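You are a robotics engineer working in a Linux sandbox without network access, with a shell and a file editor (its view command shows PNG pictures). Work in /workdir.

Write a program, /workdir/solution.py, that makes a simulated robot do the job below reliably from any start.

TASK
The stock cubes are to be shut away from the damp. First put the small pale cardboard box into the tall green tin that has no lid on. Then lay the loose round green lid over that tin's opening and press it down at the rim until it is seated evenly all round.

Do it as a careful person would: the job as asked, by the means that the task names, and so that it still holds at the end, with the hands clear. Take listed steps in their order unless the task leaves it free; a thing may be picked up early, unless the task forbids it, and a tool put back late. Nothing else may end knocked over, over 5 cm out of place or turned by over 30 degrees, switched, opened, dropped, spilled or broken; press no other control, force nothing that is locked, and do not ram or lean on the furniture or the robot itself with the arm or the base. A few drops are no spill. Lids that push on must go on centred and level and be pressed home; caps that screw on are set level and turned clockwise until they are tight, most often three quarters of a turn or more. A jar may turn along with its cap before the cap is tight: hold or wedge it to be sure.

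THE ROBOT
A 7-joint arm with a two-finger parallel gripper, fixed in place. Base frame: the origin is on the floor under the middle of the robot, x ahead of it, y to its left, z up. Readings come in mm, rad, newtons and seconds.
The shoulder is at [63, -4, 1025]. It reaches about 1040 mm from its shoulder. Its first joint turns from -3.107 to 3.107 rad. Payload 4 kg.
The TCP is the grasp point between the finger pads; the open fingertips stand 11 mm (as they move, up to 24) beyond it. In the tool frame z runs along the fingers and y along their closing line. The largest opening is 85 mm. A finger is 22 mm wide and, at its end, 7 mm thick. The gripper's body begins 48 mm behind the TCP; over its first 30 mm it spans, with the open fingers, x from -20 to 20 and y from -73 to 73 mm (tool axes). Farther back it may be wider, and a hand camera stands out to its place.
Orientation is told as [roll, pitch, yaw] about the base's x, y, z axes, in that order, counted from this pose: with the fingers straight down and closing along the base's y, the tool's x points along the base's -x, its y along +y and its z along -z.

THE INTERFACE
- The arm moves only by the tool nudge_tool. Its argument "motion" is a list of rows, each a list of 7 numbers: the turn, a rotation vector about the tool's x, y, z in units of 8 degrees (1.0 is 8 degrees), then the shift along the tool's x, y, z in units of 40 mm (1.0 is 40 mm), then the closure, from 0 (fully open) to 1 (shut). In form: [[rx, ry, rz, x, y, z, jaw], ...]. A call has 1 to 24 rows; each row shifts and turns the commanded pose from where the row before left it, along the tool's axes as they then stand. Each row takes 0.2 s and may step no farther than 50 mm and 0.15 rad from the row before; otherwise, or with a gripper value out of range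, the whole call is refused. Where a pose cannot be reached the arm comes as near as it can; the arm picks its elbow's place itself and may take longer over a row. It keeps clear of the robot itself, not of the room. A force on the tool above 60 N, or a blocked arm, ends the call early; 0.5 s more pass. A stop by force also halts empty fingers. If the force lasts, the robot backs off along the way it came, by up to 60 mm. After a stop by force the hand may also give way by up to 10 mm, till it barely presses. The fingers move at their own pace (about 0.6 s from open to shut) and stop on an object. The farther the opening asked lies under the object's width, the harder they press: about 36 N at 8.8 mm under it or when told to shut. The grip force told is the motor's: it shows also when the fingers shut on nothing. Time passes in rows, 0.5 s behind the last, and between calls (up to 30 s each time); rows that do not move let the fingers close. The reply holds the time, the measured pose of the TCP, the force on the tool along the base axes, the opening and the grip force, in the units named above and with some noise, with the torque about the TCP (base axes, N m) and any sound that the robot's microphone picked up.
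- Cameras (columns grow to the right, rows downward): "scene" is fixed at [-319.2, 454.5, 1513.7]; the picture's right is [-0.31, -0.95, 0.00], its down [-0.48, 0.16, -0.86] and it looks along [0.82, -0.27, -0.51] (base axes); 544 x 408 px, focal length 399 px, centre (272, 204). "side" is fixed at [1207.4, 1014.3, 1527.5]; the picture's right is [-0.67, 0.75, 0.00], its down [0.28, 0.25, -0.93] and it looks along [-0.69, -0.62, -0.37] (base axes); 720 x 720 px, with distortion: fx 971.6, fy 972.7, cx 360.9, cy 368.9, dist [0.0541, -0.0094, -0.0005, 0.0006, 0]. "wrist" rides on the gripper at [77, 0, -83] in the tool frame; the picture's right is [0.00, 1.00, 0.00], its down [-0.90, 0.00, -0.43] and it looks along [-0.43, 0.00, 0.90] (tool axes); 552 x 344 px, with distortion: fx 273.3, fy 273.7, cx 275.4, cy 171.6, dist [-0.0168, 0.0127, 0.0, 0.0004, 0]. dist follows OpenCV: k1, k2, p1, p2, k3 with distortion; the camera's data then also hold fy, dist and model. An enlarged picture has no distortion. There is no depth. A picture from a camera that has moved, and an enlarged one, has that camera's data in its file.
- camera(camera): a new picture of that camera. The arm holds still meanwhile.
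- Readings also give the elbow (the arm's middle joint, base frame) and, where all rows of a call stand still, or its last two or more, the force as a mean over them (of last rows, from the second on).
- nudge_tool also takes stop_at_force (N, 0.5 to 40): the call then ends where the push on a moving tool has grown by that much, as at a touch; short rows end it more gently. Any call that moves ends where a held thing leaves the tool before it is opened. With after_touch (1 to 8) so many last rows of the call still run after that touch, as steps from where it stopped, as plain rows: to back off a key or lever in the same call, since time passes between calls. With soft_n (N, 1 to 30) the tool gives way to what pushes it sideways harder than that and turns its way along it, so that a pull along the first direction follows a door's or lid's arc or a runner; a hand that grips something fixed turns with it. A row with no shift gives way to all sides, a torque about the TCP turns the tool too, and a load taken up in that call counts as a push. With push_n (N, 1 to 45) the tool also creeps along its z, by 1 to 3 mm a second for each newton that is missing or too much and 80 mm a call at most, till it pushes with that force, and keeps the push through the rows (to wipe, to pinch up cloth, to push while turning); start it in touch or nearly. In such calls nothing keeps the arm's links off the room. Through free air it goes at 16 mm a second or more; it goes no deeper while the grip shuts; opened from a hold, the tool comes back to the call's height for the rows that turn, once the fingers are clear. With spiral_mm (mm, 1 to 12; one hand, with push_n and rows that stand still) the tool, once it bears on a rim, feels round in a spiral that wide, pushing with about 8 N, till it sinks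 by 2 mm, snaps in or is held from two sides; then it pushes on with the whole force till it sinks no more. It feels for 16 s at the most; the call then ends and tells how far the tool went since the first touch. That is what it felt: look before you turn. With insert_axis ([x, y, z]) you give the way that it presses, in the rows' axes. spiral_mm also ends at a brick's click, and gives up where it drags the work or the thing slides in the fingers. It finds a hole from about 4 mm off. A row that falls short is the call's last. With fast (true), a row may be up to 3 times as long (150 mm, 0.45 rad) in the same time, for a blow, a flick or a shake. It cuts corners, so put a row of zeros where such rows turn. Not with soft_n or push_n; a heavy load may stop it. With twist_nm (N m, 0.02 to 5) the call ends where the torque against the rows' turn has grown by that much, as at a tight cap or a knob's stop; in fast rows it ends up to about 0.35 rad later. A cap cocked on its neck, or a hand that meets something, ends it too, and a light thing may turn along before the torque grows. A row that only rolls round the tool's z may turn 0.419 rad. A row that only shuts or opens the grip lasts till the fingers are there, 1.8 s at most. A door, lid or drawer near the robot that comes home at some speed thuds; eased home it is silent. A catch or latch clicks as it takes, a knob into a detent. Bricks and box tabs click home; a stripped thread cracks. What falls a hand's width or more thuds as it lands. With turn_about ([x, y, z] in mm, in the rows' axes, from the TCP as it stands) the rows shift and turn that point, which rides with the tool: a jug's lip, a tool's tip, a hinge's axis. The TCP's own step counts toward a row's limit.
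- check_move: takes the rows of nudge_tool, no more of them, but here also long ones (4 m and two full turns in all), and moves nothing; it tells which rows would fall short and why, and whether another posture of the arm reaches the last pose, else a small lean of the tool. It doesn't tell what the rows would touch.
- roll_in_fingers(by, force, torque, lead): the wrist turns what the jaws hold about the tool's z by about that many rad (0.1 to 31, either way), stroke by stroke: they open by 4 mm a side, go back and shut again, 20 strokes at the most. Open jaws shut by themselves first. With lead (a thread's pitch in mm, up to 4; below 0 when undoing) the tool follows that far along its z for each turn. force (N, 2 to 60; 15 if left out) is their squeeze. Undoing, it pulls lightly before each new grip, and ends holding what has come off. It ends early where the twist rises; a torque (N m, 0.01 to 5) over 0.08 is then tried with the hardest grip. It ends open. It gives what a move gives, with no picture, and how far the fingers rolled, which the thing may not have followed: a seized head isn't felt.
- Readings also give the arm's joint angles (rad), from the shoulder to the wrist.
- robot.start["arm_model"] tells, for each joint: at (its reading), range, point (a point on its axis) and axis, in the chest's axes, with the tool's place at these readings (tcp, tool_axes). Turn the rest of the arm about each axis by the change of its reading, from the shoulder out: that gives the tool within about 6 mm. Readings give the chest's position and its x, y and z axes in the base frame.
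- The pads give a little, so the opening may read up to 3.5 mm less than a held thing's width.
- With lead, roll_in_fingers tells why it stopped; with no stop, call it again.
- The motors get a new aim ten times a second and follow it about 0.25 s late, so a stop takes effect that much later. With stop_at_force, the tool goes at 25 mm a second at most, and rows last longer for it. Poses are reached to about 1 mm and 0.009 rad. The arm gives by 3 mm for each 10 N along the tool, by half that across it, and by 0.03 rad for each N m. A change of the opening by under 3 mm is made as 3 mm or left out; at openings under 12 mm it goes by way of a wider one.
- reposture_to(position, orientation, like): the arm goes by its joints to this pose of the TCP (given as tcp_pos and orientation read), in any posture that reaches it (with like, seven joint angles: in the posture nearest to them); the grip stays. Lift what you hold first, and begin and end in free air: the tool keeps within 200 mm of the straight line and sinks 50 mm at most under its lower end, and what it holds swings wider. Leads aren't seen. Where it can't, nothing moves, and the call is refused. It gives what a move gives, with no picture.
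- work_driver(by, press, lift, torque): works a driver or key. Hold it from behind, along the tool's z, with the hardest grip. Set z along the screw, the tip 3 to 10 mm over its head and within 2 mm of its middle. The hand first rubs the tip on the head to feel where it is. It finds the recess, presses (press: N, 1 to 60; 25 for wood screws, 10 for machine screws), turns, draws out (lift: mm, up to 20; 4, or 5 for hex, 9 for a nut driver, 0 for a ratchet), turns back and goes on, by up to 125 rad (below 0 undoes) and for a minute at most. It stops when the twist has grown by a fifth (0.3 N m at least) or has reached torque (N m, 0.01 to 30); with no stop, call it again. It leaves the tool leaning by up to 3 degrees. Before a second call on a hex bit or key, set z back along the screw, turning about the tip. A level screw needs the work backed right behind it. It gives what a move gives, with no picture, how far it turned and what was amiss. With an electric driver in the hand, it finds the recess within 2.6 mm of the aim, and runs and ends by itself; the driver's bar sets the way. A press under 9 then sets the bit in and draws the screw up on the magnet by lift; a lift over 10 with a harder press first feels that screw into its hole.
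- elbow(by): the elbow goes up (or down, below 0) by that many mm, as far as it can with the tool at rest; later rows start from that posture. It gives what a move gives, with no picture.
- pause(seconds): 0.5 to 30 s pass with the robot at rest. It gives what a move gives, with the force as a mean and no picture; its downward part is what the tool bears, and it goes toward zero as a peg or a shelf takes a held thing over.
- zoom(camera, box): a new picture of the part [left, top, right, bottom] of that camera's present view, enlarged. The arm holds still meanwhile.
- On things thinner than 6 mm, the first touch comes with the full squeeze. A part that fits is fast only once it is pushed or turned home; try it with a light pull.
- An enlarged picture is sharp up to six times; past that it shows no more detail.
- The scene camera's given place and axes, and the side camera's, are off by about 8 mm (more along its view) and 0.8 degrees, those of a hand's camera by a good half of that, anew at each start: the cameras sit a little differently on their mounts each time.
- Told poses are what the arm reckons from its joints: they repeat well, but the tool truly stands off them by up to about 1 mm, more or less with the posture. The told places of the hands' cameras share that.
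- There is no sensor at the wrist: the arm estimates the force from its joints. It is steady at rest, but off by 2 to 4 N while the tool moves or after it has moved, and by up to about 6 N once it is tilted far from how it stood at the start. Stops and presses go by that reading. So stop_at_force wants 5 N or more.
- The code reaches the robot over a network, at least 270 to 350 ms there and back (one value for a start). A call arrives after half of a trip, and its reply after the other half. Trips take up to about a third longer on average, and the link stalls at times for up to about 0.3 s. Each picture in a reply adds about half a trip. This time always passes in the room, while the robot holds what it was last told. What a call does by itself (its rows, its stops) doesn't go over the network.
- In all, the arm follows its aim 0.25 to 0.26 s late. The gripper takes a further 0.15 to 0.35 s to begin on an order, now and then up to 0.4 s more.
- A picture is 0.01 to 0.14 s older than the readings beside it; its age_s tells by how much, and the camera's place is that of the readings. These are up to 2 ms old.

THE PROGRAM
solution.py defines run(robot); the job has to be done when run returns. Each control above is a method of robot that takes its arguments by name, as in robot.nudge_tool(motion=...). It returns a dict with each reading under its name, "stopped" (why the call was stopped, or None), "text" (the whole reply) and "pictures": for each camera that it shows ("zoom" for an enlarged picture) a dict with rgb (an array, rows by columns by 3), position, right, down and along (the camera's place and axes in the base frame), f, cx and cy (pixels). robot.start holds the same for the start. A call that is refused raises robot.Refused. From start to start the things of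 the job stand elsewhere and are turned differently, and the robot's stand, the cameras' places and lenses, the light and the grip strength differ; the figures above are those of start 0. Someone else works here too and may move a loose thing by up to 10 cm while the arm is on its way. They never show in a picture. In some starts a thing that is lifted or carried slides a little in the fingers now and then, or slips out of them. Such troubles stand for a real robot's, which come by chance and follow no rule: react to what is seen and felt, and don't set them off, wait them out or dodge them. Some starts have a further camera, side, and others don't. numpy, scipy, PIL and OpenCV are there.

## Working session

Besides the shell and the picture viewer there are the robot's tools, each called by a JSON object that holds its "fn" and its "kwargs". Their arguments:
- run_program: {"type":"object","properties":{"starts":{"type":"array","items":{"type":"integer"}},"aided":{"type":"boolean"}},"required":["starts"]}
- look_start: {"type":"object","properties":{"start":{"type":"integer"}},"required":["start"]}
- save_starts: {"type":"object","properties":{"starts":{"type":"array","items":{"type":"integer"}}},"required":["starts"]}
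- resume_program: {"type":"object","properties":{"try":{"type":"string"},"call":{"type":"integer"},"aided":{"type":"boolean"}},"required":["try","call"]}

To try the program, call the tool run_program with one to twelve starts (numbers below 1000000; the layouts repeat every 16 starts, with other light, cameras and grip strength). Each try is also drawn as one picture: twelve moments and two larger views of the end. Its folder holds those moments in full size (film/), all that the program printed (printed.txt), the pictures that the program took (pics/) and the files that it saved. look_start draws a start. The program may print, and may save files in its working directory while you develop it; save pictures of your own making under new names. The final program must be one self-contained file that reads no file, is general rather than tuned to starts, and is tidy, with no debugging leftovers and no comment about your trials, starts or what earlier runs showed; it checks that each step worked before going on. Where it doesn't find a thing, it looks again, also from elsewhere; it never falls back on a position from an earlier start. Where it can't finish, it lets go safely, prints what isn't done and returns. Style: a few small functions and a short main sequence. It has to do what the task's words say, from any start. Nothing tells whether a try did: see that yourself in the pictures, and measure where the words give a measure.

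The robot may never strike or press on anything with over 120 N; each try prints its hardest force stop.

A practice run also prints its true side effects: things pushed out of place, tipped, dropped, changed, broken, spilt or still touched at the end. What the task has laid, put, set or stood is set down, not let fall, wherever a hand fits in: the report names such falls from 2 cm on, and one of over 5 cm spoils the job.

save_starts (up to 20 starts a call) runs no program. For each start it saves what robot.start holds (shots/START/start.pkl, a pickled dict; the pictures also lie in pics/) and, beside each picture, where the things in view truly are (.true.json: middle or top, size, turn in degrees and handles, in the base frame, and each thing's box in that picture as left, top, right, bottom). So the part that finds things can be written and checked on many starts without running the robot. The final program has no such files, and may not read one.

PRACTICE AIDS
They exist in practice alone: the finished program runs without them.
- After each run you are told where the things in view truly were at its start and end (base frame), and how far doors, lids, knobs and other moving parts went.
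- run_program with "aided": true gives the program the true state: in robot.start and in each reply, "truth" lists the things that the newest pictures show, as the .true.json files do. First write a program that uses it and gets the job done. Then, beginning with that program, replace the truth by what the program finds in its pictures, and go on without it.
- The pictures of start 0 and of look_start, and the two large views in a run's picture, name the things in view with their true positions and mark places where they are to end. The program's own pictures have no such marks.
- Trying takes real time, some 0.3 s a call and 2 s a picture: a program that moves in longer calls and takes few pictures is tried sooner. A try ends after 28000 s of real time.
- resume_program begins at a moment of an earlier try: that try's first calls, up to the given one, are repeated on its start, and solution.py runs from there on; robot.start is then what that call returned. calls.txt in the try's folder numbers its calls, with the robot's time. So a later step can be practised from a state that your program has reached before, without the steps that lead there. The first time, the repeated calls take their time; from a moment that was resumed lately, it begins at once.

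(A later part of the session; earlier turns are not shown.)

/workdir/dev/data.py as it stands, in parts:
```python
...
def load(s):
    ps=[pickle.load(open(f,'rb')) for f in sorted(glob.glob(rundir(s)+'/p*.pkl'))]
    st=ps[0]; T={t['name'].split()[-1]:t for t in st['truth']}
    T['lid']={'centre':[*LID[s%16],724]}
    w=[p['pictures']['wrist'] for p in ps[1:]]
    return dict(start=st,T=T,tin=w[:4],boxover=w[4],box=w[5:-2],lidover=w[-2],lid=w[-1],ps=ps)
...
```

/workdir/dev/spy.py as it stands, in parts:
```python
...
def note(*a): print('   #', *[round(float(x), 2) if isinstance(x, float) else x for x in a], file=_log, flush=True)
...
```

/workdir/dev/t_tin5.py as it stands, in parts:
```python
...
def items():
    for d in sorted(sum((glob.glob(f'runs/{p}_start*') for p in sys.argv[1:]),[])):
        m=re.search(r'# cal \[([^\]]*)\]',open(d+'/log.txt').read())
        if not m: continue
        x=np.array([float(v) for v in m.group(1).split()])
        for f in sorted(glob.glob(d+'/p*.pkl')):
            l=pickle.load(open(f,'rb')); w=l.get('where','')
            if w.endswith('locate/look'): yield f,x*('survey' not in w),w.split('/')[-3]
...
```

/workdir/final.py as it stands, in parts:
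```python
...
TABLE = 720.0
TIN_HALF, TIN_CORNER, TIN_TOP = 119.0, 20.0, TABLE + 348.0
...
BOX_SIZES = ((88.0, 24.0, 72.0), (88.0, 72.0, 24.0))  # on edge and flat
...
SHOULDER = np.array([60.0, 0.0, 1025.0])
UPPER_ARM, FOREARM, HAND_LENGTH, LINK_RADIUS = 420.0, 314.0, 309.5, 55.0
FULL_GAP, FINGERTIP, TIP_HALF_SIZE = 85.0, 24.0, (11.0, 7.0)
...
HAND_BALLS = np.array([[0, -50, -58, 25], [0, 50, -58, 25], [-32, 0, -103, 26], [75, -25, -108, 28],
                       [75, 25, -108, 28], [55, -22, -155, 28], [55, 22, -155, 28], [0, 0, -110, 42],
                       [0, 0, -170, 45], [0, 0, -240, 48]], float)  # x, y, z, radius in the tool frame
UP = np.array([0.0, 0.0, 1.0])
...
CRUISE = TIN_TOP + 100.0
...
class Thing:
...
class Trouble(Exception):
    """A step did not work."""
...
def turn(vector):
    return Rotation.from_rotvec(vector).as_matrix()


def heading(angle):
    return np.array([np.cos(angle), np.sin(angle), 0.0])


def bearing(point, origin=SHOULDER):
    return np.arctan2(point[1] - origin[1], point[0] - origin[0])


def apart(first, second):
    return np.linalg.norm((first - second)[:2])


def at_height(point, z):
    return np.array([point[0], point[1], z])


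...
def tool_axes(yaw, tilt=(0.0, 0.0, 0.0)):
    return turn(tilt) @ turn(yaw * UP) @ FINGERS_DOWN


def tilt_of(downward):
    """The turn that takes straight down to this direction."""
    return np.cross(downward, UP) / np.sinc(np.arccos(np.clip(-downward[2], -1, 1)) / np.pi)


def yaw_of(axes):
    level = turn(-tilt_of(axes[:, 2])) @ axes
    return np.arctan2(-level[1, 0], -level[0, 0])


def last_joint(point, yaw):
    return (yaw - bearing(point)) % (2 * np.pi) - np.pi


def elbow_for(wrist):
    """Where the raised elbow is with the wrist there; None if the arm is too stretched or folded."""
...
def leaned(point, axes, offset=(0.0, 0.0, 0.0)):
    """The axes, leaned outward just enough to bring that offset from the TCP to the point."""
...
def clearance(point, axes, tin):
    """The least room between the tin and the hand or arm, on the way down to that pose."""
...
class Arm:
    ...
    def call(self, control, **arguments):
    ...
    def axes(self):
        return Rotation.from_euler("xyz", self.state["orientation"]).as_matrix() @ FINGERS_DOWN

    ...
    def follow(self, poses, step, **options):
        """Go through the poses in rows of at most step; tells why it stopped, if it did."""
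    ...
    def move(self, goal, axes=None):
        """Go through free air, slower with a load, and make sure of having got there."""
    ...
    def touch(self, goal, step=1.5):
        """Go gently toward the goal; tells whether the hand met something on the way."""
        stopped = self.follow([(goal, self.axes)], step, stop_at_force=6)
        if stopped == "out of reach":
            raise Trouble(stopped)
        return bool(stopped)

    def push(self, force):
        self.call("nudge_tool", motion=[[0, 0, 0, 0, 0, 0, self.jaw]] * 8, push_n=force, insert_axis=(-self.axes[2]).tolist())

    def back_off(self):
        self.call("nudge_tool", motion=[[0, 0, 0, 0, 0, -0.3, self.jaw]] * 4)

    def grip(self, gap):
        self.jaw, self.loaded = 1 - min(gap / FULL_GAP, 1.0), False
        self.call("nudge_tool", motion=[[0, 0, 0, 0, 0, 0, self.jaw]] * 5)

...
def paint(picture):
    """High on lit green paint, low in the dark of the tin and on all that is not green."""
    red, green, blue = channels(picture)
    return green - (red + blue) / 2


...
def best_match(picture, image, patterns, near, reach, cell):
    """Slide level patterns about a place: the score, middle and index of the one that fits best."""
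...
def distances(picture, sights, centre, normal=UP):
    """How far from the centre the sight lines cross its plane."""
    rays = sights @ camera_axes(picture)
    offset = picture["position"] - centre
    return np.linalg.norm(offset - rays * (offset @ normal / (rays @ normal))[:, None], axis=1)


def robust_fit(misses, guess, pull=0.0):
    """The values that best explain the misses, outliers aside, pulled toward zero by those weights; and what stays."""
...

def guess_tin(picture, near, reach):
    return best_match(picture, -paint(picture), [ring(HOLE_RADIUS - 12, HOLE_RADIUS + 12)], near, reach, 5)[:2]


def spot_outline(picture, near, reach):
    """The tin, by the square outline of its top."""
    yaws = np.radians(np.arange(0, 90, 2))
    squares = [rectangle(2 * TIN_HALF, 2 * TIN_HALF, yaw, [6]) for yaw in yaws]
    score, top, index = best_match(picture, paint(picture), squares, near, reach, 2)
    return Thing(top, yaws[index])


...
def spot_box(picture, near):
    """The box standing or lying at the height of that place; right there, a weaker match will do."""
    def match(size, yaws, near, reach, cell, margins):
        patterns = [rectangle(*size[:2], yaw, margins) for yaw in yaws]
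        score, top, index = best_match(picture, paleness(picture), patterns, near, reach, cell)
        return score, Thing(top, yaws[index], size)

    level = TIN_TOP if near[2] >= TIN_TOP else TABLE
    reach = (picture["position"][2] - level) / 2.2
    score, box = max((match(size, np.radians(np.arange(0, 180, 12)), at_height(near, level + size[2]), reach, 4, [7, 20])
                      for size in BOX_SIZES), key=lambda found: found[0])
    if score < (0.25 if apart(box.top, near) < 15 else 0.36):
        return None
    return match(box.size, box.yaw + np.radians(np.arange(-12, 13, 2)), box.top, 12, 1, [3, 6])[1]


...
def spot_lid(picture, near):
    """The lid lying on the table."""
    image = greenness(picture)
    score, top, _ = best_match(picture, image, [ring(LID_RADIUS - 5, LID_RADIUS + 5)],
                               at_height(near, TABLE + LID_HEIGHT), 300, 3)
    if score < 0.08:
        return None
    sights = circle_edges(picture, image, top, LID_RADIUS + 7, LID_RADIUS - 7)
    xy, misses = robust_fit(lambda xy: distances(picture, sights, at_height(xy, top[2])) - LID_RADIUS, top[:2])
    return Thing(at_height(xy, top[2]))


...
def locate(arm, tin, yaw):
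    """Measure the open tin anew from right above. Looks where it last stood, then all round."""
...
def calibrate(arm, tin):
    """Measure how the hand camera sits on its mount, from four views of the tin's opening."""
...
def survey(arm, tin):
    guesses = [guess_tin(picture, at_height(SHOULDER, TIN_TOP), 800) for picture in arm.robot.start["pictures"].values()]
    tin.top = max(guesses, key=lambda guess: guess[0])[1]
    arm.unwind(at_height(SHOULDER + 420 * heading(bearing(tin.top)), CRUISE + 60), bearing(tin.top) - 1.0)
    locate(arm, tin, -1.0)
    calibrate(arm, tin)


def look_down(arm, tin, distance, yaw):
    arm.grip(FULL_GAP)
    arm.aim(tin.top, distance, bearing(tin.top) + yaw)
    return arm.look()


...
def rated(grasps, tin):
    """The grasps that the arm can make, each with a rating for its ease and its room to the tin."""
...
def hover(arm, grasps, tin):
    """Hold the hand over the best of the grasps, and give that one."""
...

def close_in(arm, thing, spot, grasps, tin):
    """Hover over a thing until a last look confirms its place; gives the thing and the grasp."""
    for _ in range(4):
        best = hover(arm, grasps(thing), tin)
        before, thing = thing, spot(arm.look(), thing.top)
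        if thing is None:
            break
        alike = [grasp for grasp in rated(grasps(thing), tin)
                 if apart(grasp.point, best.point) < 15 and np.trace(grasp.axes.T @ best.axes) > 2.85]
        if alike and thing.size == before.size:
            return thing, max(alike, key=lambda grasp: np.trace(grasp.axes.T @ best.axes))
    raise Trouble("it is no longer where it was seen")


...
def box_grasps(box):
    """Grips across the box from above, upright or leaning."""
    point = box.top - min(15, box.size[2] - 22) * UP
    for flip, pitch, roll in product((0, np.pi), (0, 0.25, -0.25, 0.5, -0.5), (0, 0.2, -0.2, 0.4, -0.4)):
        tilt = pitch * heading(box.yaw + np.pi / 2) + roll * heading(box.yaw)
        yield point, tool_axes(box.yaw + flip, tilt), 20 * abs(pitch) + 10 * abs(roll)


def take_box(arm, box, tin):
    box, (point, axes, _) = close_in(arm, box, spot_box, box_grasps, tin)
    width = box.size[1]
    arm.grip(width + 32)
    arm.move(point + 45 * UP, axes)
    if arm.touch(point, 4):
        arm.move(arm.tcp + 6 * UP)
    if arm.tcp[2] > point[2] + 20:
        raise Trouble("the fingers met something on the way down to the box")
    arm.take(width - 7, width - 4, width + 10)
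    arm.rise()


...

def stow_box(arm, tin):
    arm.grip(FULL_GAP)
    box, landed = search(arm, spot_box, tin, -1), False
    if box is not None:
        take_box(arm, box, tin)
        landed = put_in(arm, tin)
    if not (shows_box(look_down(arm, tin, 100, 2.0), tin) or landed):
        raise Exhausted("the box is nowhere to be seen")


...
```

```bash
cd /workdir; python3 - <<'E'
s=open('final.py').read()
def sub(a,b):
    global s
    assert s.count(a)==1,(a,s.count(a)); s=s.replace(a,b)
sub("    score, top, index = best_match(picture, paint(picture), squares","    _, top, index = best_match(picture, paint(picture), squares")
sub("    xy, misses = robust_fit(lambda xy: distances(picture, sights, at_height(xy, top[2]))","    xy, _ = robust_fit(lambda xy: distances(picture, sights, at_height(xy, top[2]))")
sub('''        self.call("nudge_tool", motion=[[0, 0, 0, 0, 0, 0, self.jaw]] * 8, push_n=force, insert_axis=(-self.axes[2]).tolist())
''','''        downward = (-UP @ self.axes).tolist()
        self.call("nudge_tool", motion=[[0, 0, 0, 0, 0, 0, self.jaw]] * 8, push_n=force, insert_axis=downward)
''')
sub('''    reach = (picture["position"][2] - level) / 2.2
    score, box = max((match(size, np.radians(np.arange(0, 180, 12)), at_height(near, level + size[2]), reach, 4, [7, 20])
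                      for size in BOX_SIZES), key=lambda found: found[0])
''','''    reach, yaws = (picture["position"][2] - level) / 2.2, np.radians(np.arange(0, 180, 12))
    matches = [match(size, yaws, at_height(near, level + size[2]), reach, 4, [7, 20]) for size in BOX_SIZES]
    score, box = max(matches, key=lambda found: found[0])
''')
sub('''    guesses = [guess_tin(picture, at_height(SHOULDER, TIN_TOP), 800) for picture in arm.robot.start["pictures"].values()]
''','''    """Find the tin in the first pictures, then measure it, and the hand camera's mount, from above."""
    pictures = arm.robot.start["pictures"].values()
    guesses = [guess_tin(picture, at_height(SHOULDER, TIN_TOP), 800) for picture in pictures]
''')
sub('''def take_box(arm, box, tin):
''','''def take_box(arm, box, tin):
    """Grip the box across its width and lift it."""
''')
sub('''def stow_box(arm, tin):
''','''def stow_box(arm, tin):
    """Find the box, put it in and look that it is there."""
''')
sub('''def look_down(arm, tin, distance, yaw):
''','''def look_down(arm, tin, distance, yaw):
    """A picture of the tin's top from that far above, with the fingers out of the way."""
''')
sub('''def guess_tin(picture, near, reach):
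''','''def guess_tin(picture, near, reach):
    """The score and the middle of what looks most like the tin's dark opening."""
''')
open('final.py','w').write(s)
E
cp final.py solution.py; python3 -c "
import ast;ast.parse(open('solution.py').read())"; grep -n -E "note|truth|open\(|pickle" solution.py; wc -l solution.py
```

```text
259:        """Close to that gap on a thing whose thickness is within those bounds; note its place on the table."""
719:    """The lid, if it lies on the tin; also notes where the tin stands, if it has moved."""
848 solution.py
```

{"fn": "run_program", "kwargs": {"starts": [1099,1100,1101,1102,1103,1104,1105,1106,1107,1108,1109,1110]}}

```text
start 1099: the program ran to its end; ended at 281 s after 133 calls; force stops 0; side effects: none; picture: runs/088_start1099/film.png
truly, at the start (base frame, mm): stock cube box middle [716.0, 1.0, 756.0], turned -83.0 degrees; stained cracker tin middle [595.0, 293.0, 895.0], turned -60.0 degrees
truly, at the end (base frame, mm): stock cube box middle [594.0, 296.0, 761.0], turned -39.0 degrees; stained cracker tin middle [594.0, 293.0, 895.0], turned -60.0 degrees; stained tin lid middle [592.0, 293.0, 1068.0], turned -136.0 degrees
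truly, parts that move: dial turns from 0 (shut) to 355 (open) degrees: 0 at the start, 0 to 0 on the way, 0 at the end
The box is in the tin, and the lid is seated all round.

start 1100: the program ran to its end; ended at 276 s after 128 calls; force stops 0; side effects: none; picture: runs/088_start1100/film.png
truly, at the start (base frame, mm): stock cube box middle [631.0, 129.0, 756.0], turned 152.0 degrees; stained cracker tin middle [462.0, 310.0, 894.0], turned 86.0 degrees
truly, at the end (base frame, mm): stock cube box middle [476.0, 318.0, 760.0], turned 152.0 degrees; stained cracker tin middle [462.0, 310.0, 894.0], turned 86.0 degrees; stained tin lid middle [462.0, 311.0, 1066.0], turned -127.0 degrees
truly, parts that move: dial turns from 0 (shut) to 355 (open) degrees: 0 at the start, 0 to 0 on the way, 0 at the end
The box is in the tin, and the lid is seated all round.

start 1101: the program ran to its end; ended at 281 s after 132 calls; force stops 0; side effects: none; picture: runs/088_start1101/film.png
truly, at the start (base frame, mm): stock cube box middle [587.0, 24.0, 756.0], turned -62.0 degrees; stained cracker tin middle [507.0, 244.0, 894.0], turned -54.0 degrees
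truly, at the end (base frame, mm): stock cube box middle [504.0, 246.0, 760.0], turned -37.0 degrees; stained cracker tin middle [507.0, 244.0, 894.0], turned -54.0 degrees; stained tin lid middle [507.0, 245.0, 1066.0], turned -137.0 degrees
truly, parts that move: dial turns from 0 (shut) to 355 (open) degrees: 0 at the start, 0 to 0 on the way, 0 at the end
The box is in the tin, and the lid is seated all round.

start 1102: the program ran to its end; ended at 285 s after 135 calls; force stops 0; side effects: none; picture: runs/088_start1102/film.png
truly, at the start (base frame, mm): stock cube box middle [760.0, 213.0, 756.0], turned -159.0 degrees; stained cracker tin middle [418.0, 346.0, 894.0], turned 83.0 degrees
truly, at the end (base frame, mm): stock cube box middle [433.0, 342.0, 760.0], turned 159.0 degrees; stained cracker tin middle [418.0, 346.0, 894.0], turned 83.0 degrees; stained tin lid middle [418.0, 346.0, 1066.0], turned -121.0 degrees
truly, parts that move: dial turns from 0 (shut) to 355 (open) degrees: 0 at the start, 0 to 0 on the way, 0 at the end; kitchen scale tare button slides from 0 (shut) to 2 (open) mm: -0 at the start, -0 to -0 on the way, -0 at the end
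The box is in the tin, and the lid is seated all round.

start 1103: the program ran to its end; ended at 311 s after 146 calls; force stops 0; side effects: none; picture: runs/088_start1103/film.png
truly, at the start (base frame, mm): stock cube box middle [637.0, 173.0, 756.0], turned 145.0 degrees; stained cracker tin middle [465.0, 342.0, 894.0], turned -31.0 degrees
truly, at the end (base frame, mm): stock cube box middle [465.0, 345.0, 760.0], turned 154.0 degrees; stained cracker tin middle [465.0, 342.0, 894.0], turned -31.0 degrees; stained tin lid middle [465.0, 342.0, 1066.0], turned -124.0 degrees
truly, parts that move: dial turns from 0 (shut) to 355 (open) degrees: 0 at the start, 0 to 0 on the way, 0 at the end
The box is in the tin, and the lid is seated all round.

start 1104: the program ran to its end; ended at 286 s after 136 calls; force stops 0; side effects: none; picture: runs/088_start1104/film.png
truly, at the start (base frame, mm): stock cube box middle [550.0, 127.0, 756.0], turned -119.0 degrees; stained cracker tin middle [482.0, 329.0, 895.0], turned -65.0 degrees
truly, at the end (base frame, mm): stock cube box middle [476.0, 332.0, 761.0], turned -28.0 degrees; stained cracker tin middle [482.0, 329.0, 895.0], turned -65.0 degrees; stained tin lid middle [480.0, 329.0, 1068.0], turned -128.0 degrees
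truly, parts that move: dial turns from 0 (shut) to 355 (open) degrees: 0 at the start, 0 to 0 on the way, 0 at the end
The box is in the tin, and the lid is seated all round.

start 1105: the program ran to its end; ended at 178 s after 104 calls; force stops 0; side effects: none; picture: runs/088_start1105/film.png
truly, at the start (base frame, mm): stock cube box middle [660.0, 154.0, 756.0], turned -156.0 degrees; stained cracker tin middle [458.0, 307.0, 894.0], turned -17.0 degrees
truly, at the end (base frame, mm): stock cube box middle [648.0, 315.0, 734.0], turned -177.0 degrees; stained cracker tin middle [458.0, 307.0, 894.0], turned -17.0 degrees
truly, parts that move: dial turns from 0 (shut) to 355 (open) degrees: 0 at the start, 0 to 0 on the way, 0 at the end; kitchen scale tare button slides from 0 (shut) to 2 (open) mm: -0 at the start, -0 to -0 on the way, -0 at the end
Not done: put the box into the tin, seat the lid on the tin (the hand cannot get at it).

start 1106: the program ran to its end; ended at 341 s after 163 calls; force stops 0; side effects: none; picture: runs/088_start1106/film.png
truly, at the start (base frame, mm): stock cube box middle [576.0, 213.0, 756.0], turned -34.0 degrees; stained cracker tin middle [453.0, 382.0, 894.0], turned 135.0 degrees
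truly, at the end (base frame, mm): stock cube box middle [452.0, 383.0, 760.0], turned -21.0 degrees; stained cracker tin middle [453.0, 382.0, 894.0], turned 135.0 degrees; stained tin lid middle [453.0, 382.0, 1066.0], turned -121.0 degrees
truly, parts that move: dial turns from 0 (shut) to 355 (open) degrees: 0 at the start, 0 to 0 on the way, 0 at the end
The box is in the tin, and the lid is seated all round.

start 1107: the program ran to its end; ended at 286 s after 133 calls; force stops 0; side effects: none; picture: runs/088_start1107/film.png
truly, at the start (base frame, mm): stock cube box middle [598.0, 64.0, 756.0], turned 178.0 degrees; stained cracker tin middle [453.0, 247.0, 894.0], turned 165.0 degrees
truly, at the end (base frame, mm): stock cube box middle [479.0, 223.0, 760.0], turned 150.0 degrees; stained cracker tin middle [454.0, 247.0, 894.0], turned 165.0 degrees; stained tin lid middle [454.0, 247.0, 1066.0], turned -131.0 degrees
truly, parts that move: dial turns from 0 (shut) to 355 (open) degrees: 0 at the start, 0 to 0 on the way, 0 at the end
The box is in the tin, and the lid is seated all round.

start 1108: the program ran to its end; ended at 267 s after 127 calls; force stops 0; side effects: none; picture: runs/088_start1108/film.png
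truly, at the start (base frame, mm): stock cube box middle [712.0, 149.0, 756.0], turned -12.0 degrees; stained cracker tin middle [480.0, 231.0, 894.0], turned -133.0 degrees
truly, at the end (base frame, mm): stock cube box middle [476.0, 233.0, 760.0], turned -37.0 degrees; stained cracker tin middle [480.0, 231.0, 894.0], turned -133.0 degrees; stained tin lid middle [481.0, 231.0, 1066.0], turned -136.0 degrees
truly, parts that move: dial turns from 0 (shut) to 355 (open) degrees: 0 at the start, 0 to 0 on the way, 0 at the end
The box is in the tin, and the lid is seated all round.

start 1109: the program ran to its end; ended at 341 s after 157 calls; force stops 0; side effects: none; picture: runs/088_start1109/film.png
truly, at the start (base frame, mm): stock cube box middle [583.0, 63.0, 756.0], turned -57.0 degrees; stained cracker tin middle [467.0, 281.0, 894.0], turned -56.0 degrees
truly, at the end (base frame, mm): stock cube box middle [483.0, 273.0, 760.0], turned -31.0 degrees; stained cracker tin middle [468.0, 281.0, 894.0], turned -56.0 degrees; stained tin lid middle [468.0, 281.0, 1066.0], turned -130.0 degrees
truly, parts that move: dial turns from 0 (shut) to 355 (open) degrees: 0 at the start, 0 to 0 on the way, 0 at the end
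The box is in the tin, and the lid is seated all round.

start 1110: the program ran to its end; ended at 284 s after 129 calls; force stops 0; side effects: none; picture: runs/088_start1110/film.png
truly, at the start (base frame, mm): stock cube box middle [570.0, 115.0, 756.0], turned 32.0 degrees; stained cracker tin middle [426.0, 328.0, 894.0], turned 153.0 degrees
truly, at the end (base frame, mm): stock cube box middle [423.0, 330.0, 760.0], turned -23.0 degrees; stained cracker tin middle [426.0, 328.0, 894.0], turned 153.0 degrees; stained tin lid middle [426.0, 329.0, 1066.0], turned -123.0 degrees
truly, parts that move: dial turns from 0 (shut) to 355 (open) degrees: 0 at the start, 0 to 0 on the way, 0 at the end
The box is in the tin, and the lid is seated all round.
```

View /workdir/runs/088_start1105/film.png

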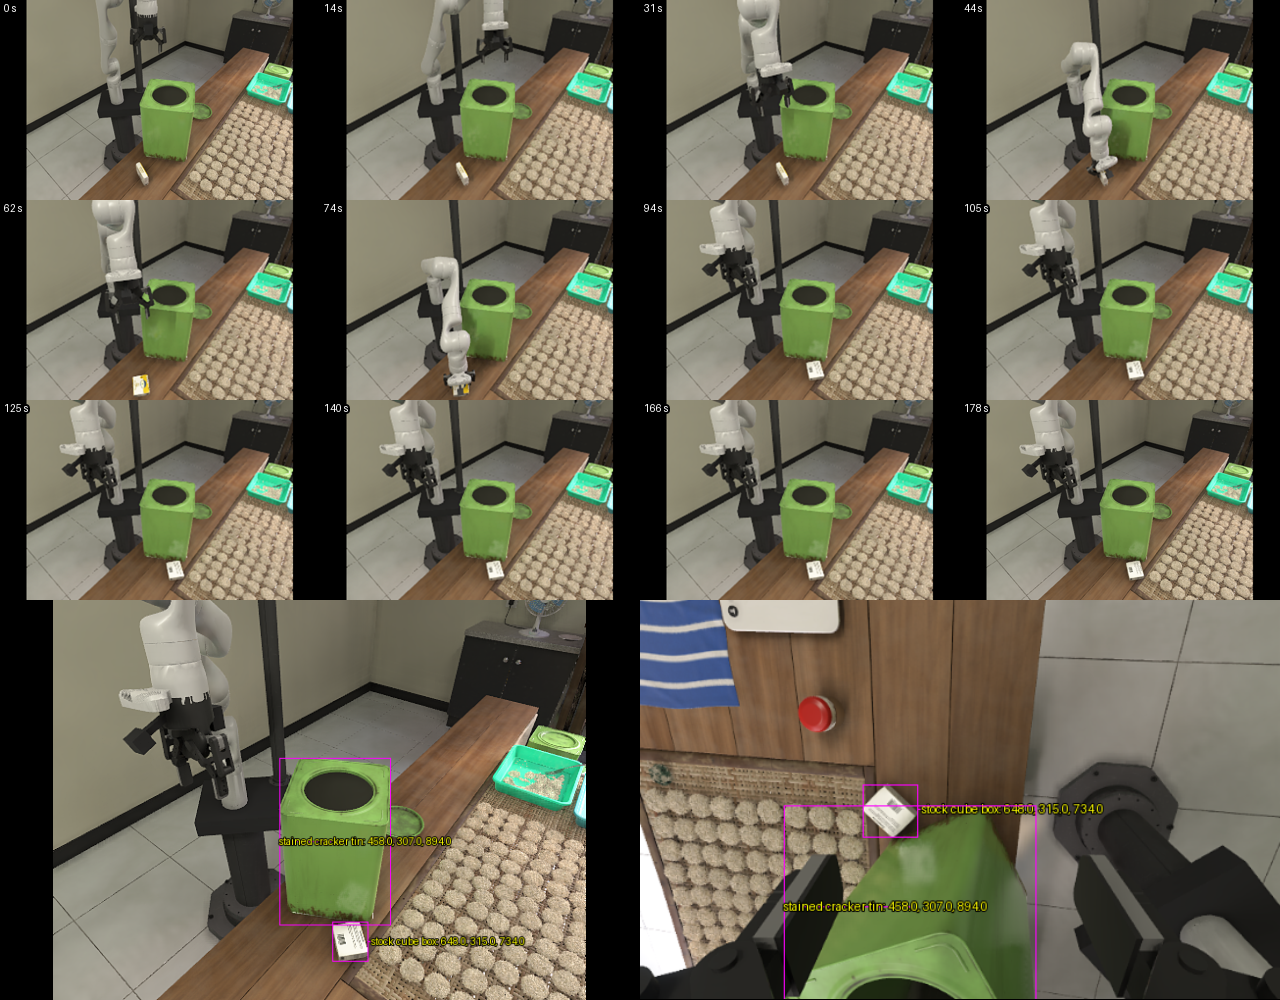

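```bash
cd /workdir; sed -n 14,45p runs/088_start1105/calls.txt | cut -c1-220; ls runs/088_start1105/pics | head -40 | tr '\n' ' '
```

```text
14 23.1 s nudge_tool
15 25.9 s nudge_tool
16 27.2 s elbow
17 27.6 s camera
18 31.2 s nudge_tool
19 33.7 s nudge_tool
20 34.2 s camera
21 37.1 s nudge_tool
22 38.4 s nudge_tool
23 41.7 s nudge_tool
24 44.3 s nudge_tool
25 48.3 s nudge_tool
26 50.5 s nudge_tool
27 52.3 s nudge_tool
28 55.5 s nudge_tool
29 58.6 s nudge_tool
30 59.0 s camera
31 62.0 s nudge_tool
32 64.8 s nudge_tool
33 65.2 s camera
34 67.5 s nudge_tool
35 68.8 s nudge_tool
36 71.9 s nudge_tool
37 74.3 s nudge_tool
38 78.7 s nudge_tool
39 81.5 s nudge_tool
40 83.8 s nudge_tool
41 86.1 s nudge_tool
42 88.2 s nudge_tool
43 88.5 s camera
44 90.9 s nudge_tool
45 92.8 s nudge_tool
000_scene.json 000_scene.png 000_side.json 000_side.png 000_wrist.json 000_wrist.png 003_wrist.json 003_wrist.png 006_wrist.json 006_wrist.png 008_wrist.json 008_wrist.png 012_wrist.json 012_wrist.png 016_wrist.json 016_wrist.png 021_wrist.json 021_wrist.png 025_wrist.json 025_wrist.png 039_wrist.json 039_wrist.png 043_wrist.json 043_wrist.png 057_wrist.json 057_wrist.png 062_wrist.json 062_wrist.png 067_wrist.json 067_wrist.png 072_wrist.json 072_wrist.png 077_wrist.json 077_wrist.png 081_wrist.json 081_wrist.png 086_wrist.json 086_wrist.png 091_wrist.json 091_wrist.png 
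```

```bash
cd /workdir; cat > dev/t_reach.py <<'E'
import sys; sys.path.insert(0,'.')
from final import *
tin=Thing(np.array([458,307,TIN_TOP]),np.radians(-17))
box=Thing(np.array([648,315,TABLE+24.]),np.radians(3),BOX_SIZES[1])
point=box.top-2*UP
def parts(point,axes,tin):
    out=[]
    for z in np.linspace(point[2], CRUISE, 4):
        tcp = at_height(point, z); hand = leaned(tcp, axes)
        wrist = tcp - HAND_LENGTH * hand[:, 2]; elbow = elbow_for(wrist)
        balls = [[*(tcp + hand @ ball[:3]), ball[3]] for ball in HAND_BALLS]
        balls += [[*p, LINK_RADIUS] for end in (SHOULDER, wrist) for p in np.linspace(elbow, end, 8)]
        balls=np.array(balls)
        local = (balls[:, :3] - tin.top) @ turn(tin.yaw * UP)
        beside = np.linalg.norm(np.maximum(np.abs(local[:, :2]) - TIN_HALF + TIN_CORNER, 0), axis=1) - TIN_CORNER
        c=np.hypot(np.maximum(beside, 0), np.maximum(local[:, 2], 0)) - balls[:, 3]
        out.append((int(c.min()),int(c.argmin())))
    return out
for flip in (0,np.pi):
  for pitch in (0,-.25,.25,-.5):
    for roll in (0,.2,-.2,.4,-.4,.6,-.6):
        tilt = pitch * heading(box.yaw + np.pi / 2) + roll * heading(box.yaw)
        try:
            ax=leaned(point,tool_axes(box.yaw+flip,tilt))
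            p=parts(point,ax,tin)
            if min(p)[0]>-25: print(round(flip),pitch,roll,np.round(tilt_of(ax[:,2]),2),p,round(last_joint(point,yaw_of(ax)),2))
        except OutOfReach: pass
E
python3 dev/t_reach.py
```

```text
0 0 0.6 [ 0.6   0.03 -0.  ] [(-24, 4), (-24, 4), (9, 3), (120, 0)] 2.7
0 0.25 0.4 [ 0.39  0.27 -0.  ] [(-16, 21), (-2, 4), (31, 3), (125, 0)] 2.7
0 0.25 0.6 [ 0.59  0.28 -0.  ] [(4, 4), (4, 4), (31, 3), (118, 0)] 2.7
3 0 0.2 [ 0.2   0.01 -0.  ] [(-21, 23), (11, 2), (28, 0), (132, 1)] -0.44
3 0 0.4 [ 0.4   0.02 -0.  ] [(-12, 22), (18, 2), (35, 0), (127, 1)] -0.44
3 0 0.6 [ 0.6   0.03 -0.  ] [(3, 22), (24, 2), (40, 2), (120, 1)] -0.44
3 -0.25 0.6 [ 0.61 -0.22  0.  ] [(-15, 23), (1, 2), (16, 2), (115, 1)] -0.44
3 0.25 0.4 [ 0.39  0.27 -0.  ] [(-16, 21), (42, 2), (43, 0), (125, 1)] -0.44
3 0.25 0.6 [ 0.59  0.28 -0.  ] [(9, 20), (48, 2), (53, 0), (118, 1)] -0.44
```

```bash
cd /workdir; cp final.py final_v1.py; cat dev/res.py; python3 - <<'E'
import json
for n in (43,57,62):
    print(n,{k:v for k,v in json.load(open(f'runs/088_start1105/pics/{n:03d}_wrist.json')).items() if k in('position','along')})
E
sed -n 46,52p runs/088_start1105/calls.txt
```

```text
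# usage: res.py runs/DIR [offset x y]  -> solution.py resuming with shut_tin
import sys,re,glob
txt=open(sys.argv[1]+'/log.txt').read()
x=[float(v) for v in re.search(r'# cal \[([^\]]*)\]',txt).group(1).split()]
off=[float(v) for v in sys.argv[2:4]] or [0,0]
s=''.join(open(f).read() for f in sorted(glob.glob('src/*.py')))
s+=f'''
def run(robot):
    arm = Arm(robot); x = np.array({x}); arm.mount = x[2:] * MOUNT_SPREAD
    tin = Thing(at_height(x, TIN_TOP))
    tin = Thing(tin.top, spot_outline(look_down(arm, tin, 170, -np.pi / 2), tin.top, 6).yaw)
    persist(shut_tin, arm, tin)
'''+open('dev/spy.py').read()+f'''
_offs = [np.array({off+[0]})]
def OFFSET(): return _offs.pop() if _offs else np.zeros(3)
'''
open('solution.py','w').write(s)
43 {'position': [777.5, 145.6, 914.9], 'along': [-0.43, -0.0122, -0.9028]}
57 {'position': [665.3, -8.6, 1308.0], 'along': [-0.1432, 0.3202, -0.9365]}
62 {'position': [665.4, -8.3, 1308.7], 'along': [-0.1435, 0.32, -0.9365]}
46 93.9 s nudge_tool
47 94.3 s camera
48 96.6 s nudge_tool
49 98.5 s nudge_tool
50 99.7 s nudge_tool
51 100.1 s camera
52 102.4 s nudge_tool
```

```bash
cd /workdir; python3 - <<'E'
s=open('final_v1.py').read()
def sub(a,b):
    global s
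    assert s.count(a)==1,(a,s.count(a)); s=s.replace(a,b)
sub('''def close_in(arm, thing, spot, grasps, tin):
    """Hover over a thing until a last look confirms its place; gives the thing and the grasp."""
    for _ in range(4):
''','''def rakes(thing):
    """Poses with the shut fingertips on the thing's top and the hand leaning far over."""
    for direction, yaw in product(np.arange(12) * np.pi / 6, np.arange(4) * np.pi / 2):
        axes = tool_axes(direction + yaw, 0.65 * heading(direction))
        yield thing.top - FINGERTIP * axes[:, 2], axes, 0


def draw_out(arm, thing, tin):
    """Slide a thing that the tin is in the way of toward the hand, with a light press on its top."""
    arm.grip(0)
    point, axes, _ = hover(arm, rakes(thing), tin)
    arm.move(point + 25 * UP, axes)
    if arm.touch(point - 10 * UP):
        goal = arm.tcp - 100 * heading(bearing(axes[:, 2], np.zeros(3)))
        arm.follow([(goal, arm.axes)], 6, push_n=8, insert_axis=(-UP @ arm.axes).tolist())
    arm.back_off()


def close_in(arm, thing, spot, grasps, tin):
    """Hover over a thing until a last look confirms its place; gives the thing and the grasp."""
    for _ in range(4):
        if not any(rated(grasps(thing), tin)):
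            draw_out(arm, thing, tin)
            raise Trouble("the hand cannot get round it")
''')
sub('''    for flip, pitch, roll in product((0, np.pi), (0, 0.25, -0.25, 0.5, -0.5), (0, 0.2, -0.2, 0.4, -0.4)):
''','''    rolls = np.array([0, 1, -1, 2, -2]) * (0.2 if box.size[2] > box.size[1] else 0.1)
    for flip, pitch, roll in product((0, np.pi), (0, 0.25, -0.25, 0.5, -0.5), rolls):
''')
open('final.py','w').write(s)
E
cat > dev/t_reach.py <<'E'
import sys; sys.path.insert(0,'.')
from final import *
from multiprocessing import Pool
def one(k):
    rng=np.random.default_rng(k)
    tin=Thing(np.array([[458,307,TIN_TOP],[595,293,TIN_TOP],[418,346,TIN_TOP],[507,244,TIN_TOP]][k%4]),rng.uniform(0,1.57))
    while True:
        a=rng.uniform(-2.4,-0.4); p=tin.top+rng.uniform(150,300)*heading(bearing(tin.top)+a)
        if np.abs((p-tin.top)@turn(tin.yaw*UP)).max()>119+45: break
    size=BOX_SIZES[int(k%8>=2)]
    box=Thing(at_height(p,TABLE+size[2]),rng.uniform(0,3.14),size)
    g=any(rated(box_grasps(box),tin))
    r=None if g else max(rated(rakes(box),tin),key=lambda x:x.rating,default=None)
    return k,size[2],g,r is not None,round(a,1),int(apart(p,tin.top)),None if r is None else (round((bearing(-r.axes[:,2],np.zeros(3))-bearing(tin.top)+np.pi)%(2*np.pi)-np.pi,1),int(clearance(r.point,r.axes,tin)))
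with Pool(8) as P: R=P.map(one,range(160))
print(np.mean([r[2] for r in R]),np.mean([r[2] or r[3] for r in R]))
for r in R:
    if not r[2]: print(r[1],r[4:],end='; ')
tin=Thing(np.array([458,307,TIN_TOP]),np.radians(-17))
box=Thing(np.array([648,315,TABLE+24.]),np.radians(3),BOX_SIZES[1])
r=max(rated(rakes(box),tin),key=lambda x:x.rating); print(r,clearance(r.point,r.axes,tin))
E
python3 dev/t_reach.py | sed 's/np.float64//g'
```

```text
0.8375 0.99375
24.0 (-0.6, 266, ((-2.1), 25)); 72.0 (-0.4, 197, ((-0.4), 7)); 24.0 (-0.5, 178, ((-1.6), 9)); 24.0 (-0.8, 201, ((-2.1), 31)); 24.0 (-1.1, 169, ((-1.5), 36)); 24.0 (-0.6, 264, ((-2.2), 37)); 24.0 (-0.7, 186, ((-1.8), 22)); 24.0 (-1.3, 170, ((-1.5), 60)); 24.0 (-0.7, 238, ((-2.1), 49)); 24.0 (-0.9, 219, ((-2.1), 49)); 24.0 (-0.7, 232, ((-2.3), 41)); 24.0 (-0.7, 182, ((-1.6), 23)); 24.0 (-0.6, 186, ((-1.6), 11)); 24.0 (-0.5, 213, ((-2.1), 20)); 24.0 (-0.4, 279, ((-2.2), 31)); 24.0 (-1.4, 180, ((-1.5), 60)); 24.0 (-0.4, 252, None); 24.0 (-1.3, 186, ((-1.8), 41)); 24.0 (-0.7, 182, ((-1.8), 19)); 24.0 (-0.6, 262, ((-2.2), 32)); 24.0 (-0.5, 191, ((-1.8), 13)); 24.0 (-1.2, 171, ((-1.5), 66)); 24.0 (-0.4, 225, ((-2.1), 23)); 24.0 (-0.5, 267, ((-2.0), 27)); 24.0 (-1.1, 180, ((-1.8), 52)); 24.0 (-0.7, 209, ((-2.2), 21)); Grasp(point=array([655.26223687, 302.42143677, 763.10601117]), axes=array([[ 3.98041899e-01, -8.66025404e-01, -3.02593203e-01],
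       [-6.89428793e-01, -5.00000000e-01,  5.24106801e-01],
       [-6.05186406e-01,  6.08639364e-17, -7.96083799e-01]]), rating=(16.03281648518136)) 15.26934903350606
```

```bash
cd /workdir; cat > dev/res2.py <<'E'
# usage: res2.py x y  -> solution.py that resumes with the tin near x y
import sys
s=open('final.py').read()+f'''
def survey(arm, tin):
    tin.top = np.array([{sys.argv[1]}, {sys.argv[2]}, TIN_TOP])
    arm.grip(85)
    locate(arm, tin, -1.0)
    calibrate(arm, tin)
_lg = let_go
def let_go(arm):
    import sys; note("TROUBLE", sys.exc_info()[1]); _lg(arm)
'''+open('dev/spy.py').read()
open('solution.py','w').write(s)
E
python3 dev/res2.py 458 307
```

```text
(no output)
```

{"fn": "resume_program", "kwargs": {"try": "088_start1105", "call": 47, "aided": true}}

```text
start 1105: the program ran to its end; ended at 693 s after 264 calls; force stops 0; side effects: none; picture: runs/089_start1105/film.png
truly, at the start (base frame, mm): stock cube box middle [660.0, 154.0, 756.0], turned -156.0 degrees; stained cracker tin middle [458.0, 307.0, 894.0], turned -17.0 degrees
truly, at the end (base frame, mm): stock cube box middle [698.0, 257.0, 732.0], turned 149.0 degrees; stained cracker tin middle [458.0, 307.0, 894.0], turned -17.0 degrees; dial middle [863.0, 269.0, 768.0], turned to 0.0 degrees (shut 0.0, open 355.0)
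truly, parts that move: dial turns from 0 (shut) to 355 (open) degrees: 0 at the start, 0 to 0 on the way, 0 at the end; kitchen scale tare button slides from 0 (shut) to 2 (open) mm: -0 at the start, -0 to -0 on the way, -0 at the end
Not done: put the box into the tin, seat the lid on the tin (the fingers did not close on the thing).
```

```bash
cd /workdir; d=$(ls -d runs/* | tail -1); echo $d; grep -E "draw_out|TROUBLE|stow_box.*camera" $d/log.txt | sed -e 's/persist\/stow_box\///' -e "s/'insert_axis': \[[^]]*\]//" | cut -c1-260 | head -30
```

```text
runs/089_start1105
16 search/look camera {'camera': 'wrist'}  [('box', [648.0, 315.0, 734.0], -177.0, 89), ('tin', [458.0, 307.0, 894.0], -17.0, 0)]
17 129.0 take_box/close_in/draw_out/grip nudge {'motion': 5} [625.3, 47.0, 1218.6] [-0.155, 0.114, 2.388] F [-1.8, -1.4, 1.2] gap 0.0 24.7 J [0.2, 0.6, 0.4, 0.5, -0.3, 1.9, -0.7]  
18 131.6 take_box/close_in/draw_out/hover/travel/move nudge {'motion': 8} [652.6, 303.0, 1167.1] [-0.464, -0.574, 2.367] F [0.0, -2.8, -0.7] gap 0.0 25.1 J [0.2, 0.8, 0.1, 0.5, -0.8, 1.7, -1.2]  
19 134.5 take_box/close_in/draw_out/hover/travel/move nudge {'motion': 8} [653.0, 303.2, 853.3] [-0.004, -0.649, 2.093] F [0.7, -1.0, -0.8] gap 0.0 24.7 J [0.2, 1.2, 0.2, 0.6, -0.8, 1.6, -1.1]  
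20 135.8 take_box/close_in/draw_out/move nudge {'motion': 2} [652.9, 302.9, 788.6] [-0.002, -0.653, 2.096] F [0.5, -0.5, -0.1] gap 0.0 24.7 J [0.2, 1.3, 0.2, 0.6, -0.8, 1.5, -1.1]  
21 139.6 take_box/close_in/draw_out/touch nudge {'motion': 24, 'stop_at_force': 6} [653.0, 302.7, 770.9] [-0.002, -0.651, 2.094] F [-1.5, -1.5, 2.0] gap 0.0 25.3 J [0.2, 1.3, 0.2, 0.6, -0.8, 1.5, -1.1] stopped in row 15: the force on the tool changed by as muc
22 144.1 take_box/close_in/draw_out nudge {'motion': 17, 'push_n': 8, } [700.6, 219.2, 769.2] [-0.006, -0.65, 2.096] F [-1.0, -1.2, 5.7] gap 0.0 21.2 J [0.1, 1.6, 0.2, 0.0, -0.7, 1.8, -1.2]  ['out of reach, approached as far as the arm can: row 17 (row 17: joi
23 145.7 take_box/close_in/draw_out/back_off nudge {'motion': 4} [702.0, 212.6, 772.8] [-0.009, -0.647, 2.094] F [-0.7, -1.7, -2.9] gap 0.0 24.8 J [0.1, 1.6, 0.2, 0.0, -0.8, 1.8, -1.2]  ['out of reach, approached as far as the arm can: row 2 (row 2: joint 4 at
   # TROUBLE the hand cannot get round it
28 search/look camera {'camera': 'wrist'}  [('box', [694.0, 240.0, 732.0], 166.0, 90), ('tin', [458.0, 307.0, 894.0], -17.0, 0)]
31 take_box/close_in/look camera {'camera': 'wrist'}  [('box', [694.0, 240.0, 732.0], 166.0, 90), ('tin', [458.0, 307.0, 894.0], -17.0, 0)]
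   # TROUBLE the fingers did not close on the thing
41 search/look camera {'camera': 'wrist'}  [('box', [696.0, 249.0, 732.0], 165.0, 90), ('tin', [458.0, 307.0, 894.0], -17.0, 0)]
44 take_box/close_in/look camera {'camera': 'wrist'}  [('box', [696.0, 249.0, 732.0], 165.0, 90), ('tin', [458.0, 307.0, 894.0], -17.0, 0)]
   # TROUBLE the fingers did not close on the thing
54 search/look camera {'camera': 'wrist'}  [('box', [696.0, 251.0, 732.0], 164.0, 90), ('tin', [458.0, 307.0, 894.0], -17.0, 0)]
57 take_box/close_in/look camera {'camera': 'wrist'}  [('box', [696.0, 251.0, 732.0], 164.0, 90), ('tin', [458.0, 307.0, 894.0], -17.0, 0)]
   # TROUBLE the fingers did not close on the thing
67 search/look camera {'camera': 'wrist'}  [('box', [696.0, 252.0, 732.0], 163.0, 90), ('tin', [458.0, 307.0, 894.0], -17.0, 0)]
70 take_box/close_in/look camera {'camera': 'wrist'}  [('box', [696.0, 252.0, 732.0], 163.0, 90), ('tin', [458.0, 307.0, 894.0], -17.0, 0)]
   # TROUBLE the fingers did not close on the thing
80 search/look camera {'camera': 'wrist'}  [('box', [697.0, 253.0, 732.0], 160.0, 90), ('tin', [458.0, 307.0, 894.0], -17.0, 0)]
83 take_box/close_in/look camera {'camera': 'wrist'}  [('box', [697.0, 253.0, 732.0], 160.0, 90), ('tin', [458.0, 307.0, 894.0], -17.0, 0)]
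   # TROUBLE the fingers did not close on the thing
93 search/look camera {'camera': 'wrist'}  [('box', [697.0, 254.0, 732.0], 158.0, 90), ('tin', [458.0, 307.0, 894.0], -17.0, 0)]
96 take_box/close_in/look camera {'camera': 'wrist'}  [('box', [697.0, 254.0, 732.0], 158.0, 90), ('tin', [458.0, 307.0, 894.0], -17.0, 0)]
   # TROUBLE the fingers did not close on the thing
106 search/look camera {'camera': 'wrist'}  [('box', [697.0, 254.0, 732.0], 156.0, 90), ('tin', [458.0, 307.0, 894.0], -17.0, 0)]
111 take_box/close_in/look camera {'camera': 'wrist'}  [('box', [697.0, 254.0, 732.0], 156.0, 90), ('tin', [458.0, 307.0, 894.0], -17.0, 0)]
   # TROUBLE the fingers did not close on the thing
```

```bash
cd /workdir; cp final_v1.py solution.py; d=runs/089_start1105; sed -n '/^28 /,/^41 /p' $d/log.txt | sed -e 's/persist\/stow_box\///' -e "s/'insert_axis': \[[^]]*\]//" | cut -c1-300; tail -14 $d/log.txt | sed -e 's/persist\/stow_box\///' | cut -c1-260
```

```text
28 search/look camera {'camera': 'wrist'}  [('box', [694.0, 240.0, 732.0], 166.0, 90), ('tin', [458.0, 307.0, 894.0], -17.0, 0)]
29 160.1 take_box/close_in/hover/travel/move nudge {'motion': 8} [691.2, 238.0, 1167.7] [-0.548, 0.099, 3.028] F [-1.0, -1.5, -0.4] gap 85.1 0.0 J [0.2, 0.8, 0.1, 0.4, -0.6, 1.7, -0.3]  
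30 162.8 take_box/close_in/hover/travel/move nudge {'motion': 9} [693.1, 237.2, 831.9] [-0.342, -0.291, 2.998] F [-0.2, -0.9, -0.5] gap 85.1 0.1 J [0.2, 1.3, 0.1, 0.5, -0.5, 1.6, -0.3]  
31 take_box/close_in/look camera {'camera': 'wrist'}  [('box', [694.0, 240.0, 732.0], 166.0, 90), ('tin', [458.0, 307.0, 894.0], -17.0, 0)]
32 165.4 take_box/grip nudge {'motion': 5} [692.9, 237.1, 831.4] [-0.342, -0.291, 2.998] F [-0.2, -0.2, 0.3] gap 85.1 0.1 J [0.2, 1.3, 0.1, 0.5, -0.5, 1.6, -0.3]  
33 166.7 take_box/move nudge {'motion': 2} [695.1, 237.1, 787.7] [-0.342, -0.292, 3.032] F [-0.3, -0.3, 0.4] gap 85.1 0.1 J [0.2, 1.3, 0.1, 0.4, -0.5, 1.6, -0.3]  
34 170.1 take_box/touch nudge {'motion': 12, 'stop_at_force': 6} [694.8, 237.6, 747.8] [-0.339, -0.293, 3.03] F [-1.9, 0.0, 2.6] gap 85.1 0.1 J [0.2, 1.4, 0.1, 0.4, -0.5, 1.5, -0.3] stopped in row 12: the force on the tool changed by as much as was ask 
35 171.1 take_box/move nudge {'motion': 1} [695.4, 237.6, 753.9] [-0.349, -0.283, 3.032] F [-1.5, -1.4, -0.8] gap 85.1 0.0 J [0.2, 1.4, 0.1, 0.5, -0.5, 1.5, -0.2]  
36 173.4 take_box/take/grip nudge {'motion': 5} [695.4, 237.7, 753.9] [-0.349, -0.283, 3.032] F [-1.2, -1.5, -1.5] gap 65.1 0.2 J [0.2, 1.4, 0.1, 0.5, -0.5, 1.5, -0.2]  
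   # TROUBLE the fingers did not close on the thing
37 175.5 persist/let_go/let_go/release/grip nudge {'motion': 5} [695.5, 237.7, 754.0] [-0.349, -0.283, 3.032] F [-1.1, -1.3, -1.5] gap 77.3 0.0 J [0.2, 1.4, 0.1, 0.5, -0.5, 1.5, -0.2]  
38 178.6 persist/let_go/let_go/rise/move nudge {'motion': 11} [693.9, 237.7, 1167.3] [-0.55, 0.134, 3.047] F [-1.7, -2.1, -2.4] gap 77.3 0.1 J [0.1, 0.8, 0.0, 0.5, -0.5, 1.6, -0.3]  
39 180.7 grip nudge {'motion': 5} [694.0, 238.8, 1168.2] [-0.552, 0.136, 3.049] F [-2.3, -2.5, -0.8] gap 85.1 0.1 J [0.1, 0.8, 0.0, 0.5, -0.5, 1.6, -0.3]  
40 183.2 search/aim/travel/move nudge {'motion': 8} [625.8, 46.9, 1219.0] [-0.152, 0.115, 2.393] F [-0.4, -1.0, -1.4] gap 85.1 0.0 J [0.2, 0.6, 0.3, 0.5, -0.2, 1.9, -0.8]  
41 search/look camera {'camera': 'wrist'}  [('box', [696.0, 249.0, 732.0], 165.0, 90), ('tin', [458.0, 307.0, 894.0], -17.0, 0)]
252 search/look camera {'camera': 'wrist'}  [('box', [697.0, 257.0, 732.0], 149.0, 90), ('tin', [458.0, 307.0, 894.0], -17.0, 0)]
253 668.8 take_box/close_in/hover/travel/move nudge {'motion': 24} [686.5, 203.5, 1180.1] [0.346, 0.382, -1.156] F [-3.3, 0.8, -1.4] gap 85.1 0.1 J [0.1, 0.7, -0.1, 0.4, -0.4, 1.7, 1.7]  
254 671.1 take_box/close_in/hover/travel/move nudge {'motion': 7} [695.8, 255.6, 1167.6] [0.625, 0.124, -0.379] F [-0.1, -1.4, -1.2] gap 85.1 0.0 J [0.1, 0.8, -0.2, 0.4, -0.4, 1.6, 2.4]  
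255 673.9 take_box/close_in/hover/travel/move nudge {'motion': 9} [695.7, 256.8, 832.9] [0.313, 0.433, -0.461] F [-3.7, 0.0, -1.3] gap 85.1 0.1 J [0.1, 1.3, -0.2, 0.4, -0.4, 1.6, 2.4]  
256 take_box/close_in/look camera {'camera': 'wrist'}  [('box', [697.0, 257.0, 732.0], 149.0, 90), ('tin', [458.0, 307.0, 894.0], -17.0, 0)]
257 676.7 take_box/grip nudge {'motion': 5} [695.2, 256.5, 832.2] [0.311, 0.433, -0.463] F [-3.7, -0.7, -1.7] gap 85.1 0.1 J [0.1, 1.3, -0.2, 0.4, -0.4, 1.6, 2.4]  
258 678.1 take_box/move nudge {'motion': 2} [697.3, 255.9, 787.1] [0.302, 0.431, -0.464] F [-1.9, -0.7, -1.2] gap 85.1 0.0 J [0.1, 1.3, -0.1, 0.4, -0.4, 1.5, 2.5]  
259 681.6 take_box/touch nudge {'motion': 12, 'stop_at_force': 6} [696.5, 256.6, 746.5] [0.298, 0.431, -0.466] F [-1.8, 0.9, 2.1] gap 85.1 0.0 J [0.1, 1.4, -0.2, 0.5, -0.3, 1.5, 2.5] stopped in row 12: the force on the tool changed by as much as was ask 
260 682.7 take_box/move nudge {'motion': 1} [696.6, 256.8, 752.2] [0.3, 0.431, -0.466] F [-2.6, 1.6, -1.9] gap 85.1 0.2 J [0.1, 1.4, -0.2, 0.5, -0.3, 1.5, 2.5]  
261 685.0 take_box/take/grip nudge {'motion': 5} [694.9, 250.5, 753.7] [0.284, 0.431, -0.471] F [-9.2, -7.6, 2.0] gap 67.3 10.4 J [0.1, 1.4, -0.1, 0.5, -0.3, 1.5, 2.5]  
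   # TROUBLE the fingers did not close on the thing
262 688.5 persist/let_go/let_go/release/grip nudge {'motion': 5} [694.2, 248.1, 755.0] [0.286, 0.431, -0.471] F [-0.4, 1.4, -2.7] gap 79.2 0.0 J [0.1, 1.4, -0.2, 0.5, -0.3, 1.5, 2.5]  
263 691.6 persist/let_go/let_go/rise/move nudge {'motion': 11} [694.4, 251.3, 1165.3] [0.628, 0.11, -0.379] F [-1.2, -1.4, 0.2] gap 79.2 0.1 J [0.1, 0.8, -0.3, 0.5, -0.4, 1.6, 2.4]  
264 693.3 persist/let_go/let_go/rise/move nudge {'motion': 4} [695.0, 248.3, 1167.4] [0.628, 0.119, -0.379] F [-0.5, 0.7, -0.4] gap 79.5 0.1 J [0.0, 0.8, -0.3, 0.5, -0.4, 1.6, 2.4]  
```

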